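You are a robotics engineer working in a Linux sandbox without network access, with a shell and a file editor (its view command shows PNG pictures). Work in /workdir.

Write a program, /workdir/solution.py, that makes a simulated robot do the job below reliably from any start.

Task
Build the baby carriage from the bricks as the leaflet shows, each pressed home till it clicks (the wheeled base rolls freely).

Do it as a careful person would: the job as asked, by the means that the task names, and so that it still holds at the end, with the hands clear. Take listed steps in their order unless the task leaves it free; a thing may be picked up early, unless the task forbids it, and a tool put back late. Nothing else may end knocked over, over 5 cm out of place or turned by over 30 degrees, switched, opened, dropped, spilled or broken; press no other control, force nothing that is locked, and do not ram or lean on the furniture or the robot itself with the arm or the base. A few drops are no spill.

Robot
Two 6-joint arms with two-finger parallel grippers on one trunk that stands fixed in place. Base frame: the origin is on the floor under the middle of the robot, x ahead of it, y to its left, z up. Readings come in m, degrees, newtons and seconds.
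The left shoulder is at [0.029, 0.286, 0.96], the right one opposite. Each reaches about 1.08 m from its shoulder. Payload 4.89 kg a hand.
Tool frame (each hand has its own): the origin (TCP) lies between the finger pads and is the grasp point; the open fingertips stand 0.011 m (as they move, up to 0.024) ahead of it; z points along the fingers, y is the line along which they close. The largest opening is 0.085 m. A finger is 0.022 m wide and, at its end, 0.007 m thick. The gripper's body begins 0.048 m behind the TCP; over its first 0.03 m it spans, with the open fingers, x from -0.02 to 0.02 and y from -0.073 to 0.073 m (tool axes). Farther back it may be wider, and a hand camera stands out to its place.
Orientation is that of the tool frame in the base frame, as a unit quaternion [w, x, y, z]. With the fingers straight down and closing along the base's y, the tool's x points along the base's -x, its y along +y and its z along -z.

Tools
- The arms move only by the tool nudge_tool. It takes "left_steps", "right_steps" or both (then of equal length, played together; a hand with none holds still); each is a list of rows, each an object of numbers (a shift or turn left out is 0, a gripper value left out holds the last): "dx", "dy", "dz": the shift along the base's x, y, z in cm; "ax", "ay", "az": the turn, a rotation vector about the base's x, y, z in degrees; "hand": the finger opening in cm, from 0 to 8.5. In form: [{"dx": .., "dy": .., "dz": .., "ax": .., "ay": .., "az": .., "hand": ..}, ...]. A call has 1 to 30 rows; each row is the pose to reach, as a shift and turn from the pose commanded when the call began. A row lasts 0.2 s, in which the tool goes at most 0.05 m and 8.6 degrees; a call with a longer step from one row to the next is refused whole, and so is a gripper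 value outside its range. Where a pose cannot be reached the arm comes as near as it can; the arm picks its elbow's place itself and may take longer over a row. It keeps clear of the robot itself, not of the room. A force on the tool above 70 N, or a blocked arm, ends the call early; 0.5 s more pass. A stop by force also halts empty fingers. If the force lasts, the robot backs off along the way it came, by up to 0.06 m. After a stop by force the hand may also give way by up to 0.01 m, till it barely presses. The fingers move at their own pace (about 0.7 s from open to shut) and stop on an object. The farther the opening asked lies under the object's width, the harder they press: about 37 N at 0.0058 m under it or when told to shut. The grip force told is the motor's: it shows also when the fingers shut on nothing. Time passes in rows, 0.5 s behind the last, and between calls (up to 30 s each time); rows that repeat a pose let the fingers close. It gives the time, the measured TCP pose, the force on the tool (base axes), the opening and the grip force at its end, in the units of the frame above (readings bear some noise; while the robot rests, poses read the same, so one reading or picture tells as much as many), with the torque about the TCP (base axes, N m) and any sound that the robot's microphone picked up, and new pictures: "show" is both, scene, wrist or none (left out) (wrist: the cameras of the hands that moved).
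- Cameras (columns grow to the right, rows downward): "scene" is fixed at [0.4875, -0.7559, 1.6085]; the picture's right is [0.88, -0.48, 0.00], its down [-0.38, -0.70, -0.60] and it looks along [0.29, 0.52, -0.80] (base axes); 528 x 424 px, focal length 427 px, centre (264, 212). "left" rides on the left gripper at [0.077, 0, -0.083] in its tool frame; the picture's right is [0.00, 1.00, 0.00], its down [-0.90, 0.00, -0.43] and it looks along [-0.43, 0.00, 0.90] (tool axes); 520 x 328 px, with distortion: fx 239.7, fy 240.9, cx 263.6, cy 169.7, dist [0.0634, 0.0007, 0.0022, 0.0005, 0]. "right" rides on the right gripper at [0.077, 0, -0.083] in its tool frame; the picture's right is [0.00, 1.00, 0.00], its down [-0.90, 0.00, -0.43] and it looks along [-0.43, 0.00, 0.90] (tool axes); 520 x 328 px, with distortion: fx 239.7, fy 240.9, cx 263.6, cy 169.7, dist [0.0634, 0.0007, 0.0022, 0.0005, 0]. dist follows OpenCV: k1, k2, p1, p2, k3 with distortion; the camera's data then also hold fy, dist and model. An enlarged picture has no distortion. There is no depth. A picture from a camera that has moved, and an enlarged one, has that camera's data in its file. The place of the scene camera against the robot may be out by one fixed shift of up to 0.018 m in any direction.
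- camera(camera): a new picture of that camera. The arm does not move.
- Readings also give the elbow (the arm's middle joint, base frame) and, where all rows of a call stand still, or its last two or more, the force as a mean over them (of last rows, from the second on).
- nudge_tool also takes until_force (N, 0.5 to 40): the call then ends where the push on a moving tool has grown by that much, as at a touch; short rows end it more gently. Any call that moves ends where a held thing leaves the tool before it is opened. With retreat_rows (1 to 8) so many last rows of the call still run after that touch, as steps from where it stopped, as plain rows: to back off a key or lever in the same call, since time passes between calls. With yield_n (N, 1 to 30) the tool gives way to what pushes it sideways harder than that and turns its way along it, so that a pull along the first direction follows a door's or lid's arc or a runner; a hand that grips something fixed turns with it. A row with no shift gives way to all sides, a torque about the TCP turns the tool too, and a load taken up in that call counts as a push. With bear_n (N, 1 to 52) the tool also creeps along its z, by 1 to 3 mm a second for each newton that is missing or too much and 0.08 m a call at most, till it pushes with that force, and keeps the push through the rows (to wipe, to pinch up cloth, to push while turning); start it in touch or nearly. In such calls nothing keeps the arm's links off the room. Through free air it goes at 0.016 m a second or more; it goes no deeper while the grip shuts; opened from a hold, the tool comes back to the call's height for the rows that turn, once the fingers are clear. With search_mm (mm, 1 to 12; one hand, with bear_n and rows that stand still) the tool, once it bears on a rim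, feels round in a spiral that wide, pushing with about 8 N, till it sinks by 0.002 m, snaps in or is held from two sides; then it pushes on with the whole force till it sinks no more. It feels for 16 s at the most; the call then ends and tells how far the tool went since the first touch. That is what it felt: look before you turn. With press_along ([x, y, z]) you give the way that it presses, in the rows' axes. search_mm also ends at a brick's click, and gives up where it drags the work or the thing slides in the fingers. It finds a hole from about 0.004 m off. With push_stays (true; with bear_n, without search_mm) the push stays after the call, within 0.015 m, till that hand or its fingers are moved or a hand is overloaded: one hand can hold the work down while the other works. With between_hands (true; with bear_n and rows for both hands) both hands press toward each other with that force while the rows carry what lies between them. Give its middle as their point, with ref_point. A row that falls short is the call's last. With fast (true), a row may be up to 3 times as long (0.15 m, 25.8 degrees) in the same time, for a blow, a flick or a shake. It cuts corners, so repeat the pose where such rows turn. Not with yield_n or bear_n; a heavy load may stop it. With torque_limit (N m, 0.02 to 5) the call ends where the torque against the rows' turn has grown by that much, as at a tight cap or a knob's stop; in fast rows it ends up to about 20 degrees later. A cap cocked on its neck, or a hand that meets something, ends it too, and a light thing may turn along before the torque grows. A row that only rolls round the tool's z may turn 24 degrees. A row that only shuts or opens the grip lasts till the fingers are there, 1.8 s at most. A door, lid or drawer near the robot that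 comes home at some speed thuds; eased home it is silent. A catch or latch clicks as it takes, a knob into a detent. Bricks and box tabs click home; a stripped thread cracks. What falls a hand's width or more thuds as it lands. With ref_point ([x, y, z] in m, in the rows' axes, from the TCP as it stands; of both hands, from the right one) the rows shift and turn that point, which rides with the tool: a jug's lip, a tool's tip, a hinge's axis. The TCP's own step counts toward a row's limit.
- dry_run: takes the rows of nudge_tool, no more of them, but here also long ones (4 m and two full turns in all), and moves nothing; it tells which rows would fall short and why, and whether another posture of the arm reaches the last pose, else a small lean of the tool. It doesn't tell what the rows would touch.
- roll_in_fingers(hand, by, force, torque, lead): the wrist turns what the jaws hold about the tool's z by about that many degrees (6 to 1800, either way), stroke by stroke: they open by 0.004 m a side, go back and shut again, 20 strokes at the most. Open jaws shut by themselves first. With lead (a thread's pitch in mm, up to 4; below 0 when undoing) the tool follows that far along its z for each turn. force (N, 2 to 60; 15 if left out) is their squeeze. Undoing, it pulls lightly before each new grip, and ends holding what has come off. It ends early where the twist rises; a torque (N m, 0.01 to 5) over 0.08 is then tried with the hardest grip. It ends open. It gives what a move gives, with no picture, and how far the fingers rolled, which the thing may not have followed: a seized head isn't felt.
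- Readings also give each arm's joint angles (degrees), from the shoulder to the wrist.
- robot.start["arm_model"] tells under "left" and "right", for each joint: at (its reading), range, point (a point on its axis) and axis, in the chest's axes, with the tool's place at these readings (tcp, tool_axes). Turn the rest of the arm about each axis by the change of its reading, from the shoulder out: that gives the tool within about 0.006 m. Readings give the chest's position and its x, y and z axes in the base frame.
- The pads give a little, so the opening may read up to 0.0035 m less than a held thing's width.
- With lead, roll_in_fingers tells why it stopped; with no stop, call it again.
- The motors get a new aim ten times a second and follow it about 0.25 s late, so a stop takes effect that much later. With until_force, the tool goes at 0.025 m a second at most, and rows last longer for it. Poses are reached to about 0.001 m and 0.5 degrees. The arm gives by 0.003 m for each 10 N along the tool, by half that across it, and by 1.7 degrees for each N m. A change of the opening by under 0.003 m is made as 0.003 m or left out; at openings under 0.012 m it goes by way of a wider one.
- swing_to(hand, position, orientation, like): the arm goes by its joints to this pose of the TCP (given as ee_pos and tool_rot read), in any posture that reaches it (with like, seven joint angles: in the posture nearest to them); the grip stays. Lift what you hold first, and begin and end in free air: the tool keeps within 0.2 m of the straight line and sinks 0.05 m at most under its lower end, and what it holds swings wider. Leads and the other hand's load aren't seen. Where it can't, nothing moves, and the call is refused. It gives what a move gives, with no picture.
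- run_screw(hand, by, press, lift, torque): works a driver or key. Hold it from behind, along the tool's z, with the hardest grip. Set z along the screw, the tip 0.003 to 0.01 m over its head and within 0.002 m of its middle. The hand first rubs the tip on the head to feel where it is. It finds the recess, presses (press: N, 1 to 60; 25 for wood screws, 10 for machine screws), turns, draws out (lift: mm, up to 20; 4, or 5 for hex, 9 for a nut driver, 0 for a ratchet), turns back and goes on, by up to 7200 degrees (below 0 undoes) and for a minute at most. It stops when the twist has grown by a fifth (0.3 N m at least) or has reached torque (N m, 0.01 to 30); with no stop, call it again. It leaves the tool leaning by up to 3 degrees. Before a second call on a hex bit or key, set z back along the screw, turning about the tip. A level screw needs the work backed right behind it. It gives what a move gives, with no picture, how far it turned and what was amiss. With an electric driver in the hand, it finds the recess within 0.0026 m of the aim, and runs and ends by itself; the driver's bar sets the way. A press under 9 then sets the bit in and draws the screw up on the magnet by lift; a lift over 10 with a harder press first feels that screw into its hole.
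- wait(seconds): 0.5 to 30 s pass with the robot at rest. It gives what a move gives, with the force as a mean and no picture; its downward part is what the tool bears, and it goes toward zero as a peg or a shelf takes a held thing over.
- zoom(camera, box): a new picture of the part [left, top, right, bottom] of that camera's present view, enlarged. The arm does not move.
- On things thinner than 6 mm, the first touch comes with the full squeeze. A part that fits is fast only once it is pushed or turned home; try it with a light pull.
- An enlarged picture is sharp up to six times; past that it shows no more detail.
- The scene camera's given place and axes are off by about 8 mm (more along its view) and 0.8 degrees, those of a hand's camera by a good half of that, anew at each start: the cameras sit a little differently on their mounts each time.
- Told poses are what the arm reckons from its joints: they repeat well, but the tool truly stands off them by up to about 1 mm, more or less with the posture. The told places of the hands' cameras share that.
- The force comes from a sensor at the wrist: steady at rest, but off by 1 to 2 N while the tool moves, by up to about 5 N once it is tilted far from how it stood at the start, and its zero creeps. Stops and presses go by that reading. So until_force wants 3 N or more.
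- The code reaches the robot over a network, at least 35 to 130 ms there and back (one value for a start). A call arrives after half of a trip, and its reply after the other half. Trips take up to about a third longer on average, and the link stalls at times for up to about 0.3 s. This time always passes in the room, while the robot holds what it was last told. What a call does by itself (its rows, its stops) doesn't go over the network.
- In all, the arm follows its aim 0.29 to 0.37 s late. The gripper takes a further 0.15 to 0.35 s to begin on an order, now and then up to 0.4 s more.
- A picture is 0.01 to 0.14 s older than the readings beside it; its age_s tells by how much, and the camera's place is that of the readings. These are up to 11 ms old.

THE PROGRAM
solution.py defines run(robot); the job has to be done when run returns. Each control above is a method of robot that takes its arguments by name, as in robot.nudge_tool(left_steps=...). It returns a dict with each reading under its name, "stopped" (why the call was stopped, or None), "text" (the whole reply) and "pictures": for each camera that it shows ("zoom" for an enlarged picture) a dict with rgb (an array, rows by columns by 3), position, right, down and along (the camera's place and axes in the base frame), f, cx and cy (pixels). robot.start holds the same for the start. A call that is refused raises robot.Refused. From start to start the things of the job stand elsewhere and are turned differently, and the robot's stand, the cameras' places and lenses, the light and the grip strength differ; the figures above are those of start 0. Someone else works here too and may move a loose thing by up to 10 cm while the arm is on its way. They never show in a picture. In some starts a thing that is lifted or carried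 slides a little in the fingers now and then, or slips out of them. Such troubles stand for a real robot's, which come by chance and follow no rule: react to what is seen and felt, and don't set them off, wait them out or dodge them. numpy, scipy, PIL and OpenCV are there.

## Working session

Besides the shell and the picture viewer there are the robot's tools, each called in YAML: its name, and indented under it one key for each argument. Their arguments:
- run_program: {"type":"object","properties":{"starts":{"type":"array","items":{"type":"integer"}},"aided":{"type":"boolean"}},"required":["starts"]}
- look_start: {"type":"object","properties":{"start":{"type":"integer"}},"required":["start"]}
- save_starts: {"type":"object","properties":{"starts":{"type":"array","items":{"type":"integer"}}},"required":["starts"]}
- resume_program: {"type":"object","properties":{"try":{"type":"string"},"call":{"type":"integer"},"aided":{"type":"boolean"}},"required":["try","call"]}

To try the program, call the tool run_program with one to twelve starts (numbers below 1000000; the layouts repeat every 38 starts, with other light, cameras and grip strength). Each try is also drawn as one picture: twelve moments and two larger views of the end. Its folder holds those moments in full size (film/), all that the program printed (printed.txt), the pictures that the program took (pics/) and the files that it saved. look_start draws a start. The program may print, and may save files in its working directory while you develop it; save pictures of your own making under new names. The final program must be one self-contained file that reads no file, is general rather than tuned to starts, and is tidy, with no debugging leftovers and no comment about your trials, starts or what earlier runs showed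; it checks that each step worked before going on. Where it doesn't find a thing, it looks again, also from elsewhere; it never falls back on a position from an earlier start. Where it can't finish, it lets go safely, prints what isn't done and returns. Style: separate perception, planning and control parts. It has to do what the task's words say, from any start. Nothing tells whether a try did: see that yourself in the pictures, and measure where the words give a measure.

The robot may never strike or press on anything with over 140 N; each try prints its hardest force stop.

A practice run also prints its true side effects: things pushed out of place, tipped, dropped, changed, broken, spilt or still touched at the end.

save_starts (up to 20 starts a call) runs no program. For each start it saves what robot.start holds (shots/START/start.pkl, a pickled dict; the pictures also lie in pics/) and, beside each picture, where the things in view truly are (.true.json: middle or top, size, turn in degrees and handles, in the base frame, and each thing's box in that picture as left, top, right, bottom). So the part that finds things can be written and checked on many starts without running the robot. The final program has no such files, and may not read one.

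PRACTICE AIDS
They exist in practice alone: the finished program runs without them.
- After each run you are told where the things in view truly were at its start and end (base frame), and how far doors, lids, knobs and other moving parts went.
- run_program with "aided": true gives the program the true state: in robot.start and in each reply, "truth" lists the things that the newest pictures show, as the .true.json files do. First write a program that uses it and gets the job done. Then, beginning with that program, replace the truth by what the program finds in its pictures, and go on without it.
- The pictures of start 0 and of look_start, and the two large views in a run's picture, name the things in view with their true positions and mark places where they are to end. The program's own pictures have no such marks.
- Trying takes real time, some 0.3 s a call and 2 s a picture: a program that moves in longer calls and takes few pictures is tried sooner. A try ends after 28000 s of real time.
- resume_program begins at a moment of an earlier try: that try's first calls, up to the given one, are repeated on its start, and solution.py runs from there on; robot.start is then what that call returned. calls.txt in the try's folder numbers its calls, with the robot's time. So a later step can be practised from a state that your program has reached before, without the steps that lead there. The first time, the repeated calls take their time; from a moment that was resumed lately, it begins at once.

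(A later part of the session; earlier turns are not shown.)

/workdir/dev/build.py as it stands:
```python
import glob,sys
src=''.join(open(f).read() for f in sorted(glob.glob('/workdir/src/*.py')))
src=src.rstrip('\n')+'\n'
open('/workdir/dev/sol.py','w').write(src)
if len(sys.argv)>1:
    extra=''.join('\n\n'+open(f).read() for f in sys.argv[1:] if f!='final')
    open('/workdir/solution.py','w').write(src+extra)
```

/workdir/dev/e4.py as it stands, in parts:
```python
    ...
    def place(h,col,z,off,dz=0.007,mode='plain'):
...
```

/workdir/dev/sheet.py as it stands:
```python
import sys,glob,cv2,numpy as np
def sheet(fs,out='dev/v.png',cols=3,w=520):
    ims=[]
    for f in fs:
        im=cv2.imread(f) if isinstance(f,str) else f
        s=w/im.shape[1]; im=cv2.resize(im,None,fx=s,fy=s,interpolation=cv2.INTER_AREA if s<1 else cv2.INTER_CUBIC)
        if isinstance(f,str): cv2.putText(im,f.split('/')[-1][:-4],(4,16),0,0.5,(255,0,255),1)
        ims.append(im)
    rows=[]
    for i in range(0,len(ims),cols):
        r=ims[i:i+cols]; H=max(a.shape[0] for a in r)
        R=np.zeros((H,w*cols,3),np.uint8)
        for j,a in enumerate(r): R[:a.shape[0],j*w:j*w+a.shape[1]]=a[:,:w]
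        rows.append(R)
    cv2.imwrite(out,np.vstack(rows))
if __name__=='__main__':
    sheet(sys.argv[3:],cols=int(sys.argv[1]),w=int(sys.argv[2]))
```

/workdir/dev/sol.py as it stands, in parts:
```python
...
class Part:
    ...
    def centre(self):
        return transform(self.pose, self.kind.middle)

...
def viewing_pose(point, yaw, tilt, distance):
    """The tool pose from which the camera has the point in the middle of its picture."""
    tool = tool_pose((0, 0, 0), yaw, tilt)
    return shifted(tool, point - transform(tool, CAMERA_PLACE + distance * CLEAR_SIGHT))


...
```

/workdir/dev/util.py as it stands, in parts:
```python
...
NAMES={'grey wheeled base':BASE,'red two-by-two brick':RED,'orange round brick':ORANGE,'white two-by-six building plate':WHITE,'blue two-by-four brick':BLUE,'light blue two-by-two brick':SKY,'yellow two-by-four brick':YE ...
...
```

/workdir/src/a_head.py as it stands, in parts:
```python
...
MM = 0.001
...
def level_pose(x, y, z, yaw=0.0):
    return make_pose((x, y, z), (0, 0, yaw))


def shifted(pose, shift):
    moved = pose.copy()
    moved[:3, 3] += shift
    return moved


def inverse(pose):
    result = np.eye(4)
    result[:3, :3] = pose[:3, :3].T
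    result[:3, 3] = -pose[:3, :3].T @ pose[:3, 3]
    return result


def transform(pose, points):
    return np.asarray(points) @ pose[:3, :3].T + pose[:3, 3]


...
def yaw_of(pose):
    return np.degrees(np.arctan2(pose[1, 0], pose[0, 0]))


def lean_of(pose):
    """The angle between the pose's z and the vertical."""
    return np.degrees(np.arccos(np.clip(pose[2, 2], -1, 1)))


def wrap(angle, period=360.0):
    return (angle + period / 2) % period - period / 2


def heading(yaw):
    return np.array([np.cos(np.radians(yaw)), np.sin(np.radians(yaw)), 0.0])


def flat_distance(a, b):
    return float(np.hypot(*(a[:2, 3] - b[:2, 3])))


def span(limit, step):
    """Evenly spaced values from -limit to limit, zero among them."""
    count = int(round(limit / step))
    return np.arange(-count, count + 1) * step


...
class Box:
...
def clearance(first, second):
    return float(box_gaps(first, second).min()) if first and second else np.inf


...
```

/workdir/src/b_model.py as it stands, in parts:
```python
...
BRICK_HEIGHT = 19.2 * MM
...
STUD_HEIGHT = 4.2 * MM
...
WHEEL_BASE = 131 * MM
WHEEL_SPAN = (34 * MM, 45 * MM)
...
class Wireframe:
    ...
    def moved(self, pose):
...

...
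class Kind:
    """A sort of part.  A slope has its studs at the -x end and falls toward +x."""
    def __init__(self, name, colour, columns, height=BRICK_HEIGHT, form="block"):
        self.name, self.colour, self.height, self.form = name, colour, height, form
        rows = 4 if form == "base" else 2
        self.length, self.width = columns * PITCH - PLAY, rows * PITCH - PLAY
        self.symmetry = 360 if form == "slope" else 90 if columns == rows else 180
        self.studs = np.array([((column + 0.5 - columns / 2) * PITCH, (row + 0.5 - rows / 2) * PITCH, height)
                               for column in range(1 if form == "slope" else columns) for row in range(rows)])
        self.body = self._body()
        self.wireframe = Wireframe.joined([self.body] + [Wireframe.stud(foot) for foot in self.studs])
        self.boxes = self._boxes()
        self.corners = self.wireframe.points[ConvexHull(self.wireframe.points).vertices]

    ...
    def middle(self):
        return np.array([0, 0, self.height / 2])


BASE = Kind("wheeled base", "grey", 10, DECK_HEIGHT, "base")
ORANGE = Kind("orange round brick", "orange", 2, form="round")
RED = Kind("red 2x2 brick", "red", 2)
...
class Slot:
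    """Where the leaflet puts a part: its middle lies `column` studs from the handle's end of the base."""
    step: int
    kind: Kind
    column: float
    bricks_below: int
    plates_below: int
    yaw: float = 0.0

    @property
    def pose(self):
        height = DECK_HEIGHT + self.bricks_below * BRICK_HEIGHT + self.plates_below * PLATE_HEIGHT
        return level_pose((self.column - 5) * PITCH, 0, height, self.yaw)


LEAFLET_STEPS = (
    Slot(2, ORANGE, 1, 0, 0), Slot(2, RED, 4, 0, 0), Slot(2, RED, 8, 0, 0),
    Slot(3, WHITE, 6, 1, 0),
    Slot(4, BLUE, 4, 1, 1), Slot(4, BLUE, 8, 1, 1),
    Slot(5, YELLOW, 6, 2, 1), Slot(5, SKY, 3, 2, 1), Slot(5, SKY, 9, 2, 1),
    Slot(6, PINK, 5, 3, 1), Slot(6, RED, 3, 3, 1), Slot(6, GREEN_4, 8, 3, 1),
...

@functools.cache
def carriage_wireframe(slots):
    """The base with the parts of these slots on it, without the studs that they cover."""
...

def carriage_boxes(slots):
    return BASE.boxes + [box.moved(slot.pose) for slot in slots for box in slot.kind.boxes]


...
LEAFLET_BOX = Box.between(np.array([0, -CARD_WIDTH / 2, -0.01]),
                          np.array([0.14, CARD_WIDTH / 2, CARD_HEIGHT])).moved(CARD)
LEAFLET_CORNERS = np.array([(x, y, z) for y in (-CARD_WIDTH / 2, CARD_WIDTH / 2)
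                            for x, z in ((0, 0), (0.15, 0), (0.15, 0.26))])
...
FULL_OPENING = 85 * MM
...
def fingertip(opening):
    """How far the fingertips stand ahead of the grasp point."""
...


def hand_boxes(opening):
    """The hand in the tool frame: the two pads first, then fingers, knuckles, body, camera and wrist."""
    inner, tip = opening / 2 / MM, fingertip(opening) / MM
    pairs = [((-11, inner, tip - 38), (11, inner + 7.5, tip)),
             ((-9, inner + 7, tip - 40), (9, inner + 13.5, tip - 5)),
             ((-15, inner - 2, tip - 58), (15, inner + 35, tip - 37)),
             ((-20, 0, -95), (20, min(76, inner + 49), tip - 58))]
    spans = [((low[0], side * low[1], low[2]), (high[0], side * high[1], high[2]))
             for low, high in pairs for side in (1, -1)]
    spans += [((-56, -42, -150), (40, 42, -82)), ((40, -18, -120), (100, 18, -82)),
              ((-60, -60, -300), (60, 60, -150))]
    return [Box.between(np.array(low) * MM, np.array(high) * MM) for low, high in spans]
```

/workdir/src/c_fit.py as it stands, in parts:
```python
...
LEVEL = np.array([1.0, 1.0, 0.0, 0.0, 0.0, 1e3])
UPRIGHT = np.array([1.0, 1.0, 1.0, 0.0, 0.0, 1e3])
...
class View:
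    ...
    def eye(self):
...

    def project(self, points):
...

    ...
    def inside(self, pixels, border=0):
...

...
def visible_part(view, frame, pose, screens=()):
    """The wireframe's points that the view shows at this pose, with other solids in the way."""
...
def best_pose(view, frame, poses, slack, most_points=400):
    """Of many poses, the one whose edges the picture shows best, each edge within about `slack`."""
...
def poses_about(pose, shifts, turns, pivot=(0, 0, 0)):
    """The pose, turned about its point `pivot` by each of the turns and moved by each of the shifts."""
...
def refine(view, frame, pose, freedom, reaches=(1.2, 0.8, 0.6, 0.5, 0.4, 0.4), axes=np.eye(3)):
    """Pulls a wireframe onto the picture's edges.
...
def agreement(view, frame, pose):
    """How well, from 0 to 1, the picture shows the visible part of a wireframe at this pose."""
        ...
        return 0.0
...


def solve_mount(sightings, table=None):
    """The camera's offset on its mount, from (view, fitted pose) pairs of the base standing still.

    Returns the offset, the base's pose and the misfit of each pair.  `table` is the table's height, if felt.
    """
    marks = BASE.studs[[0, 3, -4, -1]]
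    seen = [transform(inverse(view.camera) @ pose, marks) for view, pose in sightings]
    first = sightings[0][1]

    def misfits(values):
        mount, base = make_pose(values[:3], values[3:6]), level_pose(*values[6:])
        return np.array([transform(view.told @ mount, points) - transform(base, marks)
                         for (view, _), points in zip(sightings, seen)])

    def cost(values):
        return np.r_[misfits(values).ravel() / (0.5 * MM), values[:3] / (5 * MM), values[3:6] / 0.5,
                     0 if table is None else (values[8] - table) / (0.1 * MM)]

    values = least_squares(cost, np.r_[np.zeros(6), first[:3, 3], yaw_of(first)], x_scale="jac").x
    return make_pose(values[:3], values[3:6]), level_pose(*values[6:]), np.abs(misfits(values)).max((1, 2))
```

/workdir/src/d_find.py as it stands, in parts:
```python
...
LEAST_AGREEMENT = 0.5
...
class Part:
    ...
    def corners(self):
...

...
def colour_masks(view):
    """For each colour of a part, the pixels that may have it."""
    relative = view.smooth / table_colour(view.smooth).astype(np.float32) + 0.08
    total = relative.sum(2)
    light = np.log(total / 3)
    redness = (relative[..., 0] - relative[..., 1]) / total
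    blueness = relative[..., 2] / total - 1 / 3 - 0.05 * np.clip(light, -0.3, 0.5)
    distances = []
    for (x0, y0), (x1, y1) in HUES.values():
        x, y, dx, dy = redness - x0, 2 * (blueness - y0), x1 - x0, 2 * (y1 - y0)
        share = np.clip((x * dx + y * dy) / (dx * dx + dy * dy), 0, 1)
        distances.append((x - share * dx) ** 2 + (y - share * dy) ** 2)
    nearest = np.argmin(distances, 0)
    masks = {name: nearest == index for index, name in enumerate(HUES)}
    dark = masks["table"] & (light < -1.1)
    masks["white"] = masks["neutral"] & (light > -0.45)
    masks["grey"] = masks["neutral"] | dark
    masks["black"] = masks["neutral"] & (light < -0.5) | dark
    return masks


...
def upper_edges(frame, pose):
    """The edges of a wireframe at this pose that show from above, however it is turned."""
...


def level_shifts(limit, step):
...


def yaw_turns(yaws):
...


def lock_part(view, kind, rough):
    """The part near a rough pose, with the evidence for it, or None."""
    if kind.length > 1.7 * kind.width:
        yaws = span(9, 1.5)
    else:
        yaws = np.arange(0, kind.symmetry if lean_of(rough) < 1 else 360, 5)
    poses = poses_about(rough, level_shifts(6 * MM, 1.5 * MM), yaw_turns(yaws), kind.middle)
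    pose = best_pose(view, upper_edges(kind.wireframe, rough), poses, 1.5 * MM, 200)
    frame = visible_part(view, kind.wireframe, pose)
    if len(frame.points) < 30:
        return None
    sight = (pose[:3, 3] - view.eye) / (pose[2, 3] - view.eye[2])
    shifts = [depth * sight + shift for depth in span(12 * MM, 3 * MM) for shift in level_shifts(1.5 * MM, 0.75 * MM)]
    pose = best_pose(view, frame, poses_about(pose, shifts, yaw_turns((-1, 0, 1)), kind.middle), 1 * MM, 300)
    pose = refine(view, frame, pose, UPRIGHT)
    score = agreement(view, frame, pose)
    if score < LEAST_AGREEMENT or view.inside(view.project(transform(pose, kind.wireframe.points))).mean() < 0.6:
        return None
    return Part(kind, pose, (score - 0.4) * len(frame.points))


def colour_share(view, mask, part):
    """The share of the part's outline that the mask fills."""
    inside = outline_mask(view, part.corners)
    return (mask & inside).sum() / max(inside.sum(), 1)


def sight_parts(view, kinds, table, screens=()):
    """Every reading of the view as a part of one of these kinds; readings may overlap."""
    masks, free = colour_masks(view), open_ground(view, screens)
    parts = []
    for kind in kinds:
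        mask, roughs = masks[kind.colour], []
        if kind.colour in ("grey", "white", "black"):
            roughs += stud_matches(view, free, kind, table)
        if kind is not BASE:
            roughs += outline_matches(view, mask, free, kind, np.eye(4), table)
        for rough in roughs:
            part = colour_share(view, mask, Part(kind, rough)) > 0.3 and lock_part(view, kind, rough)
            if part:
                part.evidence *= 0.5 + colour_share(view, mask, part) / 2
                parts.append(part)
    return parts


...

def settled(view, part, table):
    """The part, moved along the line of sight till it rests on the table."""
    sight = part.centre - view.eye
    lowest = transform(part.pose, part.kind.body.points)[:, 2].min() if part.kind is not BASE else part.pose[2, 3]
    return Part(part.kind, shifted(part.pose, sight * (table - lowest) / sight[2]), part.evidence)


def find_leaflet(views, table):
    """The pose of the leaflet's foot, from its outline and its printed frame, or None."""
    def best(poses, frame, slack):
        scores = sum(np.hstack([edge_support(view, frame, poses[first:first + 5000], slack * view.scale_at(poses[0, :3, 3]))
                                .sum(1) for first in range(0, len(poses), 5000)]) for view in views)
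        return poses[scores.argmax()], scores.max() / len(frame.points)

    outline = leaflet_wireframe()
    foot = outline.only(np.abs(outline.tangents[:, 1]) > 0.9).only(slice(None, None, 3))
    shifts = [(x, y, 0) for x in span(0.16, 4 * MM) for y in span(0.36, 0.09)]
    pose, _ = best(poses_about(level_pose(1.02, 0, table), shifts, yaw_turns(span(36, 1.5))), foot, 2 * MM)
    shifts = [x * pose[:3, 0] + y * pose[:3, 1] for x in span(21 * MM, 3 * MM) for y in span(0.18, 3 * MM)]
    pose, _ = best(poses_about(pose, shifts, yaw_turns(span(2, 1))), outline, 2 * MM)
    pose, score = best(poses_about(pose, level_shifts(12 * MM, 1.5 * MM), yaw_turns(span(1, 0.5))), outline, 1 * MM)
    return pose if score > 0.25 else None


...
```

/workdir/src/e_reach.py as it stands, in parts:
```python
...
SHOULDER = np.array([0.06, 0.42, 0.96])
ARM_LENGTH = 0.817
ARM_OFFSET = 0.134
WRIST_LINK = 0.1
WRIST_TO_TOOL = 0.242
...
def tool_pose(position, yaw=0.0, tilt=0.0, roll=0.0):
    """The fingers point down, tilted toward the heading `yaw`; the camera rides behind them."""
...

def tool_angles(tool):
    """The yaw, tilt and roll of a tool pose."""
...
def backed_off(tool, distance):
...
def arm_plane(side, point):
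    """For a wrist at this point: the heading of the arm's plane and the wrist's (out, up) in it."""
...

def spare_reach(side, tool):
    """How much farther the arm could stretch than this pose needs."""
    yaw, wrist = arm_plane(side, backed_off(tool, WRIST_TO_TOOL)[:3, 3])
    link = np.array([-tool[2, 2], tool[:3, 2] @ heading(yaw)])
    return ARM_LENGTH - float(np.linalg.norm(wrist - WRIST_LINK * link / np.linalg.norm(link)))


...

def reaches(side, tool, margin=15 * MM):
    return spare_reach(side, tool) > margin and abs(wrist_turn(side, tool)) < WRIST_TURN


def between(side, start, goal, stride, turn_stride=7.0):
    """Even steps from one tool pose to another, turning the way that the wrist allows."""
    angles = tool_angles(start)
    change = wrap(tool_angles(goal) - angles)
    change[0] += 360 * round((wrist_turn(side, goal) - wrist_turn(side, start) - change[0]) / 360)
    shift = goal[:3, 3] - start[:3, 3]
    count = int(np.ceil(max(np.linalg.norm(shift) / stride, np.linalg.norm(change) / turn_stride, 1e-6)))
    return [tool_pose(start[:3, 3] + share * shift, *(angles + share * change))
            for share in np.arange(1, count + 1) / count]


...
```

View /workdir/dev/v.png

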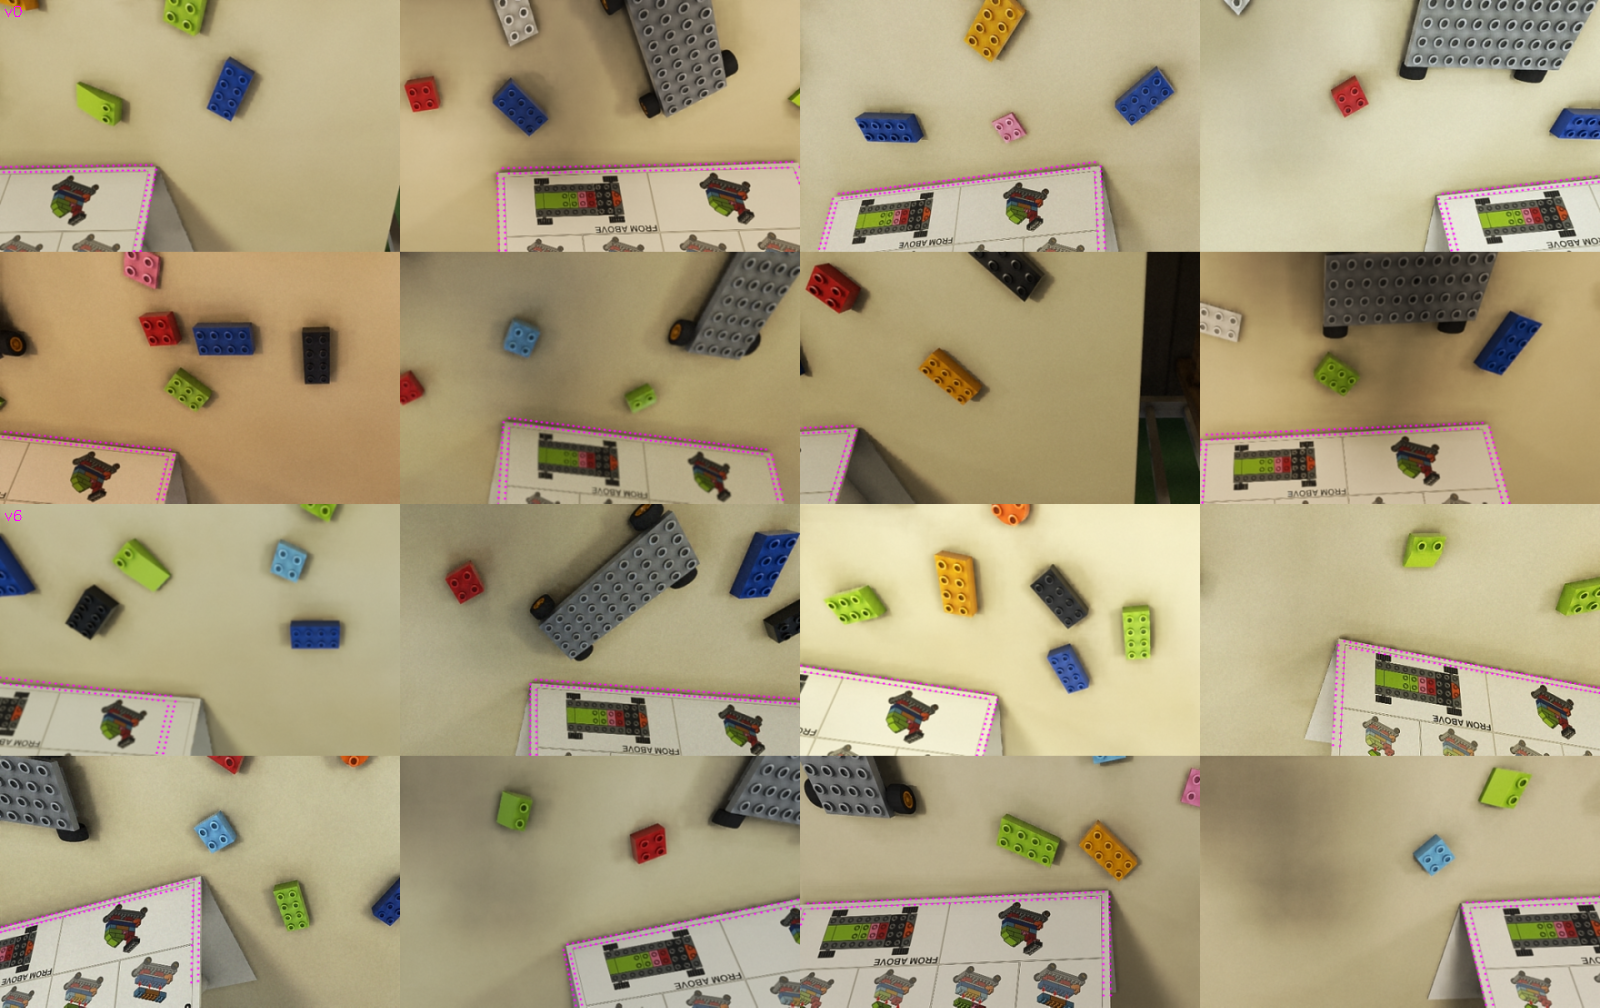

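```bash
cd /workdir && python3 - <<'E'
s=open('/workdir/src/d_find.py').read()
old=s[s.index("def lock_part"):s.index("def colour_share")]
new='''def lock_part(view, kind, rough, height_known):
    """The part near a rough pose, with the evidence for it, or None."""
    if kind.length > 1.7 * kind.width:
        yaws = span(9, 1.5)
    else:
        yaws = np.arange(0, kind.symmetry if lean_of(rough) < 1 else 360, 5)
    poses = poses_about(rough, level_shifts(6 * MM, 1.5 * MM), yaw_turns(yaws), kind.middle)
    pose = best_pose(view, upper_edges(kind.wireframe, rough), poses, 1.5 * MM, 200)
    frame = visible_part(view, kind.wireframe, pose)
    if len(frame.points) < 30:
        return None
    sight = (pose[:3, 3] - view.eye) / (pose[2, 3] - view.eye[2])
    shifts = [depth * sight + shift for depth in span(0 if height_known else 12 * MM, 4 * MM)
              for shift in level_shifts(1.5 * MM, 0.75 * MM)]
    pose = best_pose(view, frame, poses_about(pose, shifts, yaw_turns((-1, 0, 1)), kind.middle), 1 * MM, 300)
    pose = refine(view, frame, pose, LEVEL if height_known else UPRIGHT)
    score = agreement(view, frame, pose)
    if score < LEAST_AGREEMENT or view.inside(view.project(transform(pose, kind.wireframe.points))).mean() < 0.6:
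        return None
    return Part(kind, pose, (score - 0.4) * len(frame.points))


'''
s=s.replace(old,new)
s=s.replace("def sight_parts(view, kinds, table, screens=()):","def sight_parts(view, kinds, table, screens=(), height_known=True):")
s=s.replace("lock_part(view, kind, rough)\n","lock_part(view, kind, rough, height_known)\n")
s=s.replace('''    masks["white"] = masks''','''    masks["sky"], masks["blue"] = (masks["sky"] | masks["blue"] & (light > -0.55),
                                   masks["blue"] | masks["sky"] & (light < -0.55))
    masks["white"] = masks''')
old=s[s.index("def settled"):s.index("def find_leaflet")]
s=s.replace(old,"")
open('/workdir/src/d_find.py','w').write(s)
s=open('/workdir/src/c_fit.py').read()
old=s[s.index("def solve_mount"):s.index("    first = sightings[0][1]")]
new='''def solve_mount(kind, sightings, table=None):
    """The camera's offset on its mount, from (view, fitted pose) pairs of one part that lies still.

    Returns the offset, the part's pose and the misfit of each pair.  `table` is the table's height, if felt.
    """
    marks = kind.studs[[0, 1, -2, -1]]
    seen = [transform(inverse(view.camera) @ pose, marks) for view, pose in sightings]
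'''
s=s.replace(old,new).replace("mount, base = make_pose","mount, pose = make_pose").replace("- transform(base, marks)","- transform(pose, marks)")
open('/workdir/src/c_fit.py','w').write(s)
s=open('/workdir/src/e_reach.py').read()
s=s.replace('''def between(side''','''def arm_boxes(side, tool, opening):
    """The hand, and one box for the wrist and forearm, in the base frame."""
    yaw, joint = wrist_joint(side, tool)
    across = -SIDES[side] * ARM_OFFSET
    forearm = Box.between(np.array([joint[0] - 0.35, -0.4 * across, joint[1] - 0.06]),
                          np.array([joint[0] + 0.06, 1.4 * across, joint[1] + 0.06]))
    shoulder = level_pose(*SHOULDER * (1, SIDES[side], 1), yaw)
    return [box.moved(tool) for box in hand_boxes(opening)] + [forearm.moved(shoulder)]


def between(side''')
old=s[s.index("def spare_reach"):s.index("def reaches")]
new='''def wrist_joint(side, tool):
    """The heading of the arm's plane, and the (out, up) in it of the joint at the forearm's end."""
    yaw, wrist = arm_plane(side, backed_off(tool, WRIST_TO_TOOL)[:3, 3])
    link = np.array([-tool[2, 2], tool[:3, 2] @ heading(yaw)])
    return yaw, wrist - WRIST_LINK * link / np.linalg.norm(link)


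def spare_reach(side, tool):
    """How much farther the arm could stretch than this pose needs."""
    return ARM_LENGTH - float(np.linalg.norm(wrist_joint(side, tool)[1]))


def wrist_turn(side, tool):
    return wrap(np.degrees(np.arctan2(-tool[0, 1], tool[1, 1])) - wrist_joint(side, tool)[0])


'''
s=s.replace(old,new)
open('/workdir/src/e_reach.py','w').write(s)
s=open('/workdir/src/b_model.py').read()
s=s.replace("def hand_boxes(opening):","@functools.lru_cache(64)\ndef hand_boxes(opening):")
open('/workdir/src/b_model.py','w').write(s)
E
cat > src/f_plan.py <<'E'


# =============================================================================
# Planning: grips, places and routes
# =============================================================================

CLUTTER_HEIGHT = BRICK_HEIGHT + STUD_HEIGHT
LOOK_DISTANCE = 75 * MM
PLACING_MARGIN = 25 * MM


class Scene:
    """What is known of the table and the things on it."""

    def __init__(self):
        self.table = 0.74
        self.leaflet = None
        self.base = None
        self.built = []
        self.loose = []
        self.ground = None

    def still_to_build(self):
        return [slot for slot in LEAFLET_STEPS if slot not in self.built]

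    def leaflet_boxes(self):
        return [] if self.leaflet is None else [LEAFLET_BOX.moved(self.leaflet)]

    def carriage(self, slots=None):
        if self.base is None:
            return []
        return [box.moved(self.base) for box in carriage_boxes(self.built if slots is None else slots)]

    def obstacles(self, without=None, slots=None):
        """The boxes of everything but one part, with these slots of the carriage filled."""
        boxes = [box for part in self.loose if part is not without for box in part.boxes] + self.leaflet_boxes()
        return boxes if without and without.kind is BASE else boxes + self.carriage(slots)

    def on_table(self, points):
        """Whether the points lie over the stretch of table that the parts were found on."""
        return bool((points[:, :2] @ self.ground[:, :2].T + self.ground[:, 2] < 0).all())


@dataclass(frozen=True)
class Grip:
    """A way to take a part: `hold` is the tool's pose in the part's frame."""
    side: str
    part: Part
    hold: np.ndarray
    width: float
    opening: float

    @property
    def tool(self):
        return self.part.pose @ self.hold


def hold_of(kind, turn=0, offset=0.0, tilt=0, roll=0):
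    """The tool's pose on an upright part, and the width between the pads."""
    width = kind.width if turn % 180 == 0 else kind.length
    lean, side_lean = np.sin(np.radians((tilt, abs(roll))))
    tips = heading(turn) * (offset + 12 * MM * lean)
    tips[2] = kind.tip_height + 11 * MM * lean + (width / 2 + 12 * MM) * side_lean
    return backed_off(tool_pose(tips, turn, tilt, roll), fingertip(width)), width


def placing_hold(slot):
    """The hold to press a part home: fingers beside the carriage, camera over its middle."""
    if slot.yaw:
        return hold_of(slot.kind)[0]
    return hold_of(slot.kind, 0 if slot.column > 5 else 180, -slot.inward)[0]


def placing_poses(base, slot):
    turns = (0, 180) if slot.yaw else (0,)
    return [base @ slot.pose @ level_pose(0, 0, 0, turn) @ placing_hold(slot) for turn in turns]


def can_place(side, base, slot, margin):
    return any(reaches(side, backed_off(tool, 30 * MM), margin) for tool in placing_poses(base, slot))


def near(boxes, point, distance):
    return [box for box in boxes
            if np.linalg.norm((box.pose[:3, 3] - point)[:2]) < distance + np.linalg.norm(box.half)]


def fitted_grip(side, part, hold, width, obstacles, room=1.5 * MM):
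    """The grip with the widest opening that has room among the obstacles, or None."""
    tool = part.pose @ hold
    if not all(reaches(side, pose, 8 * MM) for pose in (tool, shifted(tool, (0, 0, 40 * MM)))):
        return None
    for play in (7 * MM, 4 * MM, 2 * MM):
        opening = min(width + 2 * play, FULL_OPENING)
        boxes = arm_boxes(side, tool, opening)
        if (clearance(boxes[:4], near(obstacles, tool[:3, 3], 0.08)) > room + play / 3
                and clearance(boxes[4:], obstacles) > room + 5 * MM):
            return Grip(side, part, hold, width, opening)
    return None


def placing_grips(side, part, slot, obstacles, room=1.5 * MM):
    """The grips with which this arm could take the part and put it straight into the slot."""
    holds = [level_pose(0, 0, 0, turn) @ placing_hold(slot) for turn in range(0, 360, part.kind.symmetry)]
    grips = [fitted_grip(side, part, hold, part.kind.width, obstacles, room) for hold in holds]
    return [grip for grip in grips if grip]


def moving_grips(part, obstacles):
    """Grips that serve to carry the part elsewhere, the plainest first."""
    kind = part.kind
    turns = (0, 180) if kind.length > 70 * MM or kind.form == "slope" else (0, 90, 180, 270)
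    slide = 30 * MM if kind is BASE else max(kind.length / 2 - 20 * MM, 0)
    offsets = sorted({0, -slide / 2, -slide, slide / 2}, key=abs)
    rolls = (0,) if kind.height < BRICK_HEIGHT else (0, -6, 6)
    for roll, tilt, offset in itertools.product(rolls, (0, 12, 22, 32, 40), offsets):
        grips = [fitted_grip(side, part, *hold_of(kind, turn, offset, tilt, roll), obstacles)
                 for side in SIDES for turn in turns if offset == 0 or turn % 180 == 0]
        yield from sorted(filter(None, grips), key=grip_cost)


def grip_cost(grip):
    """Low for a roomy, narrow grip well within the arm's reach and the wrist's turn."""
    return (grip.width / 0.1 - (grip.opening - grip.width) / 0.02 - min(spare_reach(grip.side, grip.tool), 0.1) / 0.1
            + abs(wrist_turn(grip.side, grip.tool)) / 300)


def route(side, start, goal, opening, load, scene):
    """Waypoints that take the tool up, across and down to the goal, clear of everything, or None.

    `load` is the list of boxes, in the tool frame, of what the hand holds.
    """
    obstacles = scene.obstacles()
    depth = max(-box.moved(shifted(pose, -pose[:3, 3])).corners()[:, 2].min()
                for pose in (start, goal) for box in hand_boxes(opening) + load)
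    floor = scene.table + CLUTTER_HEIGHT + 12 * MM + depth
    shoulder = SHOULDER * (1, SIDES[side], 0)

    def clear(first, second):
        return all(spare_reach(side, tool) > 4 * MM
                   and clearance(arm_boxes(side, tool, opening) + [box.moved(tool) for box in load],
                                 near(obstacles, tool[:3, 3], 0.45)) > 8 * MM
                   for tool in between(side, first, second, 20 * MM, 10.0))

    for rise, pull in sorted(itertools.product(np.arange(0, 0.25, 0.03), (0, 0.06, 0.12)), key=sum):
        ends = [shifted(pose, (0, 0, max(floor + rise - pose[2, 3], 0))) for pose in (start, goal)]
        inward = [shifted(pose, -pull * heading(arm_plane(side, pose[:3, 3])[0])) for pose in ends]
        waypoints = [ends[0], *inward, ends[1]]
        if all(clear(first, second) for first, second in zip(waypoints, waypoints[1:])):
            return waypoints + [goal]
    return None
E
python3 - <<'E'
s=open('/workdir/src/b_model.py').read()
s=s.replace('''        self.studs = np.array([((column''','''        self.tip_height = 16 * MM if form == "base" else 1.2 * MM if height < BRICK_HEIGHT else 6.5 * MM
        self.studs = np.array([((column''')
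s=s.replace('''    yaw: float = 0.0

    @property
    def pose(self):
        height''','''    yaw: float = 0.0

    @property
    def inward(self):
        """How far toward the carriage's middle the part is pressed, so that the push falls on its support."""
        return 4 * MM if abs(self.column - 5) > 2.2 else 0.0

    @property
    def pose(self):
        height''')
open('/workdir/src/b_model.py','w').write(s)
E
python3 dev/build.py; cat >> dev/util.py <<'E'
import json
def truth_scene(i):
    th={}
    for c in ('scene','left','right'):
        for t in json.load(open(f'/workdir/shots/{i}/pics/000_{c}.true.json'))['things']: th[(t['name'],tuple(t['centre']))]=t
    sc=Scene()
    for t in th.values():
        k=NAMES[t['name']]; p=level_pose(*t['centre'][:2],0.74,t['yaw'])
        if k is BASE: sc.base=p
        else: sc.loose.append(Part(k,p))
    return sc
E
cat > dev/t11.py <<'E'
from util import *
for i in range(38):
    sc=truth_scene(i); out=[]
    for p in [Part(BASE,sc.base)]+sc.loose:
        ob=sc.obstacles(p)
        if p.kind is not BASE:
            slot=[s for s in LEAFLET_STEPS if s.kind is p.kind][0]
            if any(placing_grips(s,p,slot,ob) for s in SIDES): continue
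        g=next(moving_grips(p,ob),None)
        nm=p.kind.name.replace(' brick','').replace(' ','')
        if g is None: out.append(f'!!{nm}{p.pose[:2,3].round(2)},{yaw_of(p.pose):.0f}')
        else:
            a=tool_angles(g.hold); out.append(f'{nm}:t{a[1]:.0f}'+(f'r{a[2]:.0f}' if abs(a[2])>1 else '')+('L' if g.width>0.04 and p.kind is not BASE else ''))
    print(i,' '.join(out).replace('wheeledbase','B'))
E
time python3 dev/t11.py
```

```text
0 B:t0
1 B:t0 green2x4:t12 green2x2slope:t0
2 B:t0 red2x2:t12 yellow2x4:t22L
3 B:t0 blue2x4:t22L pink2x2plate:t12
4 B:t0 green2x3:t12L green2x2slope:t22
5 B:t0 blue2x4:t0 yellow2x4:t12
6 B:t0 green2x2slope:t0
7 B:t0 blue2x4:t12 green2x3:t12L
8 B:t0
9 B:t0 blue2x4:t0 green2x4:t12
10 B:t22 green2x3:t12
11 B:t0
12 B:t0 yellow2x4:t12
13 B:t0
14 B:t0 red2x2:t12
15 B:t0 red2x2:t22 green2x3:t12L
16 B:t0 red2x2:t12
17 B:t0 red2x2:t12 blue2x4:t12L yellow2x4:t12L green2x3:t12
18 B:t0 yellow2x4:t12 green2x4:t0 green2x2slope:t0
19 B:t0 green2x3:t12
20 B:t0
21 B:t0 green2x2slope:t0
22 B:t0 blue2x4:t12L
23 B:t0 red2x2:t12 blue2x4:t12 green2x4:t22
24 B:t12 red2x2:t12
25 B:t0
26 B:t0 white2x6plate:t0
27 B:t12 red2x2:t12 pink2x2plate:t12
28 B:t0 red2x2:t22 blue2x4:t12 green2x4:t0 green2x3:t22
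29 B:t0 red2x2:t12
30 B:t0 blue2x4:t12 red2x2:t12 green2x4:t12L
31 B:t12
32 B:t0 green2x2slope:t0
33 B:t0 !!white2x6plate[ 0.96 -0.17],112 blue2x4:t0L green2x2slope:t12
34 B:t32 yellow2x4:t0
35 B:t0 blue2x4:t12L yellow2x4:t32L
36 B:t0 lightblue2x2:t22
37 B:t0 green2x4:t12
real	0m2.122s
user	0m2.227s
sys	0m0.046s
```

```bash
cd /workdir && python3 - <<'E'
s=open('/workdir/src/f_plan.py').read()
s=s.replace("rolls = (0,) if kind.height < BRICK_HEIGHT else (0, -6, 6)","rolls = (0, -3, 3) if kind.height < BRICK_HEIGHT else (0, -6, 6)")
s=s.replace("(width / 2 + 12 * MM) * side_lean","(width / 2 + 8 * MM) * side_lean")
s=s.replace("    shoulder = SHOULDER * (1, SIDES[side], 0)\n","")
s=s.replace('''    def obstacles(self, without=None, slots=None):
        """The boxes of everything but one part, with these slots of the carriage filled."""
        boxes = [box for part in self.loose if part is not without for box in part.boxes] + self.leaflet_boxes()
        return boxes if without and without.kind is BASE else boxes + self.carriage(slots)
''','''    def obstacles(self, without=None):
        """The boxes of everything but one part."""
        boxes = [box for part in self.loose if part is not without for box in part.boxes] + self.leaflet_boxes()
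        return boxes if without and without.kind is BASE else boxes + self.carriage()

    def screens(self):
        """The corners of the things that may hide a loose part or be mistaken for one."""
        screens = [box.corners() for box in self.carriage()]
        return screens if self.leaflet is None else screens + [transform(self.leaflet, LEAFLET_CORNERS)]
''')
s=s.replace('''    def carriage(self, slots=None):
        if self.base is None:
            return []
        return [box.moved(self.base) for box in carriage_boxes(self.built if slots is None else slots)]
''','''    def carriage(self):
        return [] if self.base is None else carriage_boxes(self.base, self.built)
''')
s=s.replace('''def route(side''','''def plan_move(part, goals, scene):
    """A grip and the first of the goal poses to which it can bring the part, or None."""
    obstacles = scene.obstacles(without=part)
    for grip in itertools.islice(moving_grips(part, obstacles), 12):
        for goal in goals:
            if fitted_grip(grip.side, Part(part.kind, goal), grip.hold, grip.width, obstacles):
                return grip, goal
    return None


def slots_before(kind):
    """The slots that are filled before the last part of this kind is wanted."""
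    return LEAFLET_STEPS[:max(index for index, slot in enumerate(LEAFLET_STEPS) if slot.kind is kind)]


def free_spots(part, scene, site, most=40):
    """Poses on the table, nearest first, from which the part can go straight onto a carriage at the site."""
    slot = LEAFLET_STEPS[len(slots_before(part.kind))]
    sides = [side for side in SIDES if can_build(side, site, PLACING_MARGIN)] or list(SIDES)
    obstacles = scene.obstacles(without=part) + carriage_boxes(site, slots_before(part.kind))
    places = itertools.product(np.arange(0.6, 0.95, 0.02), span(0.7, 0.02))
    spots = []
    for x, y in sorted(places, key=lambda place: np.linalg.norm(place - part.centre[:2])):
        close = near(obstacles, np.array([x, y, 0]), 0.1)
        if not any(reaches(side, tool_pose((x, y, scene.table)), 40 * MM) for side in sides):
            continue
        for turn in (0, 30, -30, 60, -60, 90, -90, 135, -135, 180):
            spot = Part(part.kind, level_pose(x, y, scene.table, yaw_of(part.pose) + turn))
            if (scene.on_table(spot.corners) and clearance(spot.boxes, close) > 22 * MM
                    and any(placing_grips(side, spot, slot, obstacles, 8 * MM) for side in sides)):
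                spots.append(spot.pose)
        if len(spots) >= most:
            break
    return spots


def in_the_way(site, scene):
    """The loose parts that lie too near a base at this site."""
    boxes = carriage_boxes(site, ())
    return [part for part in scene.loose
            if flat_distance(part.pose, site) < 0.17 and clearance(part.boxes, boxes) < 14 * MM]


def site_cost(site, scene, takers):
    """About how many extra moves it takes to build at this site.  `takers` holds each part's arms."""
    sides = {side for side in SIDES if can_build(side, site, PLACING_MARGIN + 15 * MM)}
    if not sides:
        return np.inf
    blocking = in_the_way(site, scene) if site is not scene.base else []
    local = np.abs(transform(inverse(site), [part.centre for part in scene.loose]))
    overshadowed = (local[:, 0] < 0.11) & (local[:, 1] < 0.075)
    moves = sum(1.0 if part in blocking or not takers[part] & sides else 0.5 * shaded
                for part, shaded in zip(scene.loose, overshadowed))
    return moves + (2 - len(sides)) + (site is not scene.base) * (1 + 2 * flat_distance(site, scene.base))


def good_sites(scene):
    """Poses for the base to be built on, the best first; its present pose is among them if it will do."""
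    takers = {part: {side for side in SIDES if reaches(side, tool_pose(part.centre))} for part in scene.loose}
    sites = [level_pose(x, y, scene.table, yaw) for x in np.arange(0.64, 0.86, 0.02) for y in span(0.24, 0.02)
             for yaw in range(30, 151, 15)]
    sites = [site for site in sites if scene.on_table(transform(site, BASE.wheel_marks))] + [scene.base]
    costs = [site_cost(site, scene, takers) for site in sites]
    for index in np.argsort(costs)[:np.isfinite(costs).sum()]:
        if sites[index] is scene.base or clearance(carriage_boxes(sites[index], ()), scene.leaflet_boxes()) > 0.06:
            yield sites[index]


def calibration_poses(side, mark):
    """Tool poses that show one part from many sides and distances."""
    yaw = arm_plane(side, mark.centre)[0]
    poses = [viewing_pose(mark.centre, yaw + turn, tilt, distance) for turn, tilt, distance in (
        (-110, 0, 0.18), (-60, 0, 0.30), (-20, 25, 0.18), (0, -12, 0.19), (20, 20, 0.32), (60, 0, 0.26), (110, 0, 0.18))]
    return [pose for pose in poses if reaches(side, pose)]


def touch_spot(side, scene):
    """A bare place on the table for this arm to feel, as a tool pose at the table's height."""
    obstacles = scene.obstacles()
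    places = [np.array([x, SIDES[side] * y, scene.table]) for x in np.arange(0.66, 0.86, 0.02)
              for y in np.arange(-0.04, 0.4, 0.02)]
    tools = [tool_pose(place) for place in places if scene.on_table(place[None]) and reaches(side, tool_pose(place), 0.05)]
    return max(tools, default=None, key=lambda tool: clearance(
        arm_boxes(side, backed_off(tool, fingertip(0)), 20 * MM)[:6], obstacles))


def route(side''')
s=s.replace('''def near(boxes''','''def can_build(side, base, margin):
    outermost = (LEAFLET_STEPS[0], LEAFLET_STEPS[-4], *LEAFLET_STEPS[-3:])
    return all(can_place(side, base, slot, margin) for slot in outermost)


def near(boxes''')
s=s.replace("def placing_hold(slot):","@functools.cache\ndef placing_hold(slot):")
open('/workdir/src/f_plan.py','w').write(s)
s=open('/workdir/src/b_model.py').read()
s=s.replace('''def carriage_boxes(slots):
    return BASE.boxes + [box.moved(slot.pose) for slot in slots for box in slot.kind.boxes]''','''def carriage_boxes(base, slots):
    return [box.moved(base) for box in BASE.boxes] + [slot.kind.boxes[0].moved(base @ slot.pose) for slot in slots]''')
s=s.replace('''ORANGE = Kind(''','''WHEELS = np.array([(x * WHEEL_BASE / 2, y * WHEEL_SPAN[1], 0) for x in (-1, 1) for y in (-1, 1)])
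ORANGE = Kind(''')
open('/workdir/src/b_model.py','w').write(s)
s=open('/workdir/src/f_plan.py').read()
s=s.replace("BASE.wheel_marks","WHEELS")
open('/workdir/src/f_plan.py','w').write(s)
E
python3 dev/build.py; cat > dev/t12.py <<'E'
from util import *
for i in range(38):
    t0=time.time(); sc=truth_scene(i)
    sc.ground=ConvexHull(np.vstack([p.corners for p in sc.loose+[Part(BASE,sc.base)]])[:,:2]).equations
    site=next(good_sites(sc),None)
    if site is None: print(i,'none'); continue
    sides=[s for s in SIDES if can_build(s,site,0.04)]
    B=in_the_way(site,sc) if site is not sc.base else []
    print(i,'stay' if site is sc.base else 'move',site[:2,3].round(2),round(yaw_of(site)),sides,'blockers',len(B),[len(free_spots(b,sc,site)) for b in B],'relay',sum(not any(reaches(s,tool_pose(p.centre)) for s in sides) for p in sc.loose),'%.1fs'%(time.time()-t0))
E
time python3 dev/t12.py
```

```text
0 move [ 0.76 -0.06] 45 ['left', 'right'] blockers 2 [48, 42] relay 0 1.5s
1 move [ 0.7  -0.14] 45 ['left', 'right'] blockers 1 [40] relay 1 2.1s
2 move [ 0.76 -0.06] 60 ['left', 'right'] blockers 0 [] relay 2 1.1s
3 move [0.72 0.02] 60 ['left', 'right'] blockers 1 [42] relay 2 1.8s
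4 move [0.76 0.  ] 105 ['left', 'right'] blockers 0 [] relay 3 0.8s
5 stay [ 0.85 -0.22] 93 ['right'] blockers 0 [] relay 3 0.7s
6 move [0.74 0.08] 120 ['left', 'right'] blockers 2 [43, 48] relay 0 1.8s
7 move [0.76 0.04] 135 ['left', 'right'] blockers 0 [] relay 2 1.5s
8 move [0.72 0.04] 75 ['left', 'right'] blockers 1 [42] relay 0 3.0s
9 move [0.76 0.02] 135 ['left', 'right'] blockers 1 [40] relay 2 2.0s
10 move [0.72 0.02] 105 ['left', 'right'] blockers 1 [44] relay 1 1.9s
11 move [0.72 0.06] 135 ['left', 'right'] blockers 0 [] relay 0 1.4s
12 move [ 0.74 -0.08] 45 ['left', 'right'] blockers 1 [48] relay 1 1.9s
13 move [0.76 0.04] 105 ['left', 'right'] blockers 0 [] relay 0 1.5s
14 move [0.76 0.  ] 75 ['left', 'right'] blockers 0 [] relay 1 1.3s
15 move [ 0.74 -0.02] 75 ['left', 'right'] blockers 0 [] relay 2 0.9s
16 move [0.72 0.  ] 60 ['left', 'right'] blockers 1 [46] relay 1 2.0s
17 move [0.7  0.14] 135 ['left', 'right'] blockers 0 [] relay 4 1.3s
18 move [ 0.68 -0.12] 90 ['left', 'right'] blockers 1 [42] relay 2 1.5s
19 stay [ 0.71 -0.03] 106 ['left', 'right'] blockers 0 [] relay 1 1.3s
20 move [0.76 0.06] 120 ['left', 'right'] blockers 0 [] relay 0 1.1s
21 move [ 0.76 -0.06] 45 ['left', 'right'] blockers 1 [44] relay 0 1.7s
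22 stay [0.66 0.04] -107 ['left', 'right'] blockers 0 [] relay 1 1.3s
23 move [ 0.76 -0.06] 45 ['left', 'right'] blockers 1 [46] relay 3 1.3s
24 move [ 0.76 -0.02] 60 ['left', 'right'] blockers 3 [42, 44, 43] relay 1 1.9s
25 move [ 0.76 -0.06] 60 ['left', 'right'] blockers 1 [42] relay 0 1.6s
26 move [ 0.76 -0.04] 75 ['left', 'right'] blockers 0 [] relay 1 1.0s
27 move [ 0.76 -0.02] 75 ['left', 'right'] blockers 1 [43] relay 2 1.5s
28 move [ 0.84 -0.12] 135 ['right'] blockers 1 [42] relay 7 0.8s
29 move [0.76 0.  ] 90 ['left', 'right'] blockers 0 [] relay 1 0.8s
30 move [ 0.74 -0.08] 45 ['left', 'right'] blockers 0 [] relay 3 1.0s
31 move [0.76 0.  ] 105 ['left', 'right'] blockers 1 [42] relay 2 1.6s
32 move [ 0.7  -0.12] 60 ['left', 'right'] blockers 0 [] relay 0 1.3s
33 move [ 0.76 -0.06] 60 ['left', 'right'] blockers 0 [] relay 3 1.4s
34 move [ 0.7  -0.06] 90 ['left', 'right'] blockers 1 [44] relay 1 1.7s
35 move [ 0.76 -0.02] 60 ['left', 'right'] blockers 0 [] relay 2 1.4s
36 move [ 0.72 -0.08] 60 ['left', 'right'] blockers 0 [] relay 1 1.0s
37 move [ 0.72 -0.08] 75 ['left', 'right'] blockers 0 [] relay 1 1.3s
real	0m55.297s
user	0m55.236s
sys	0m0.060s
```

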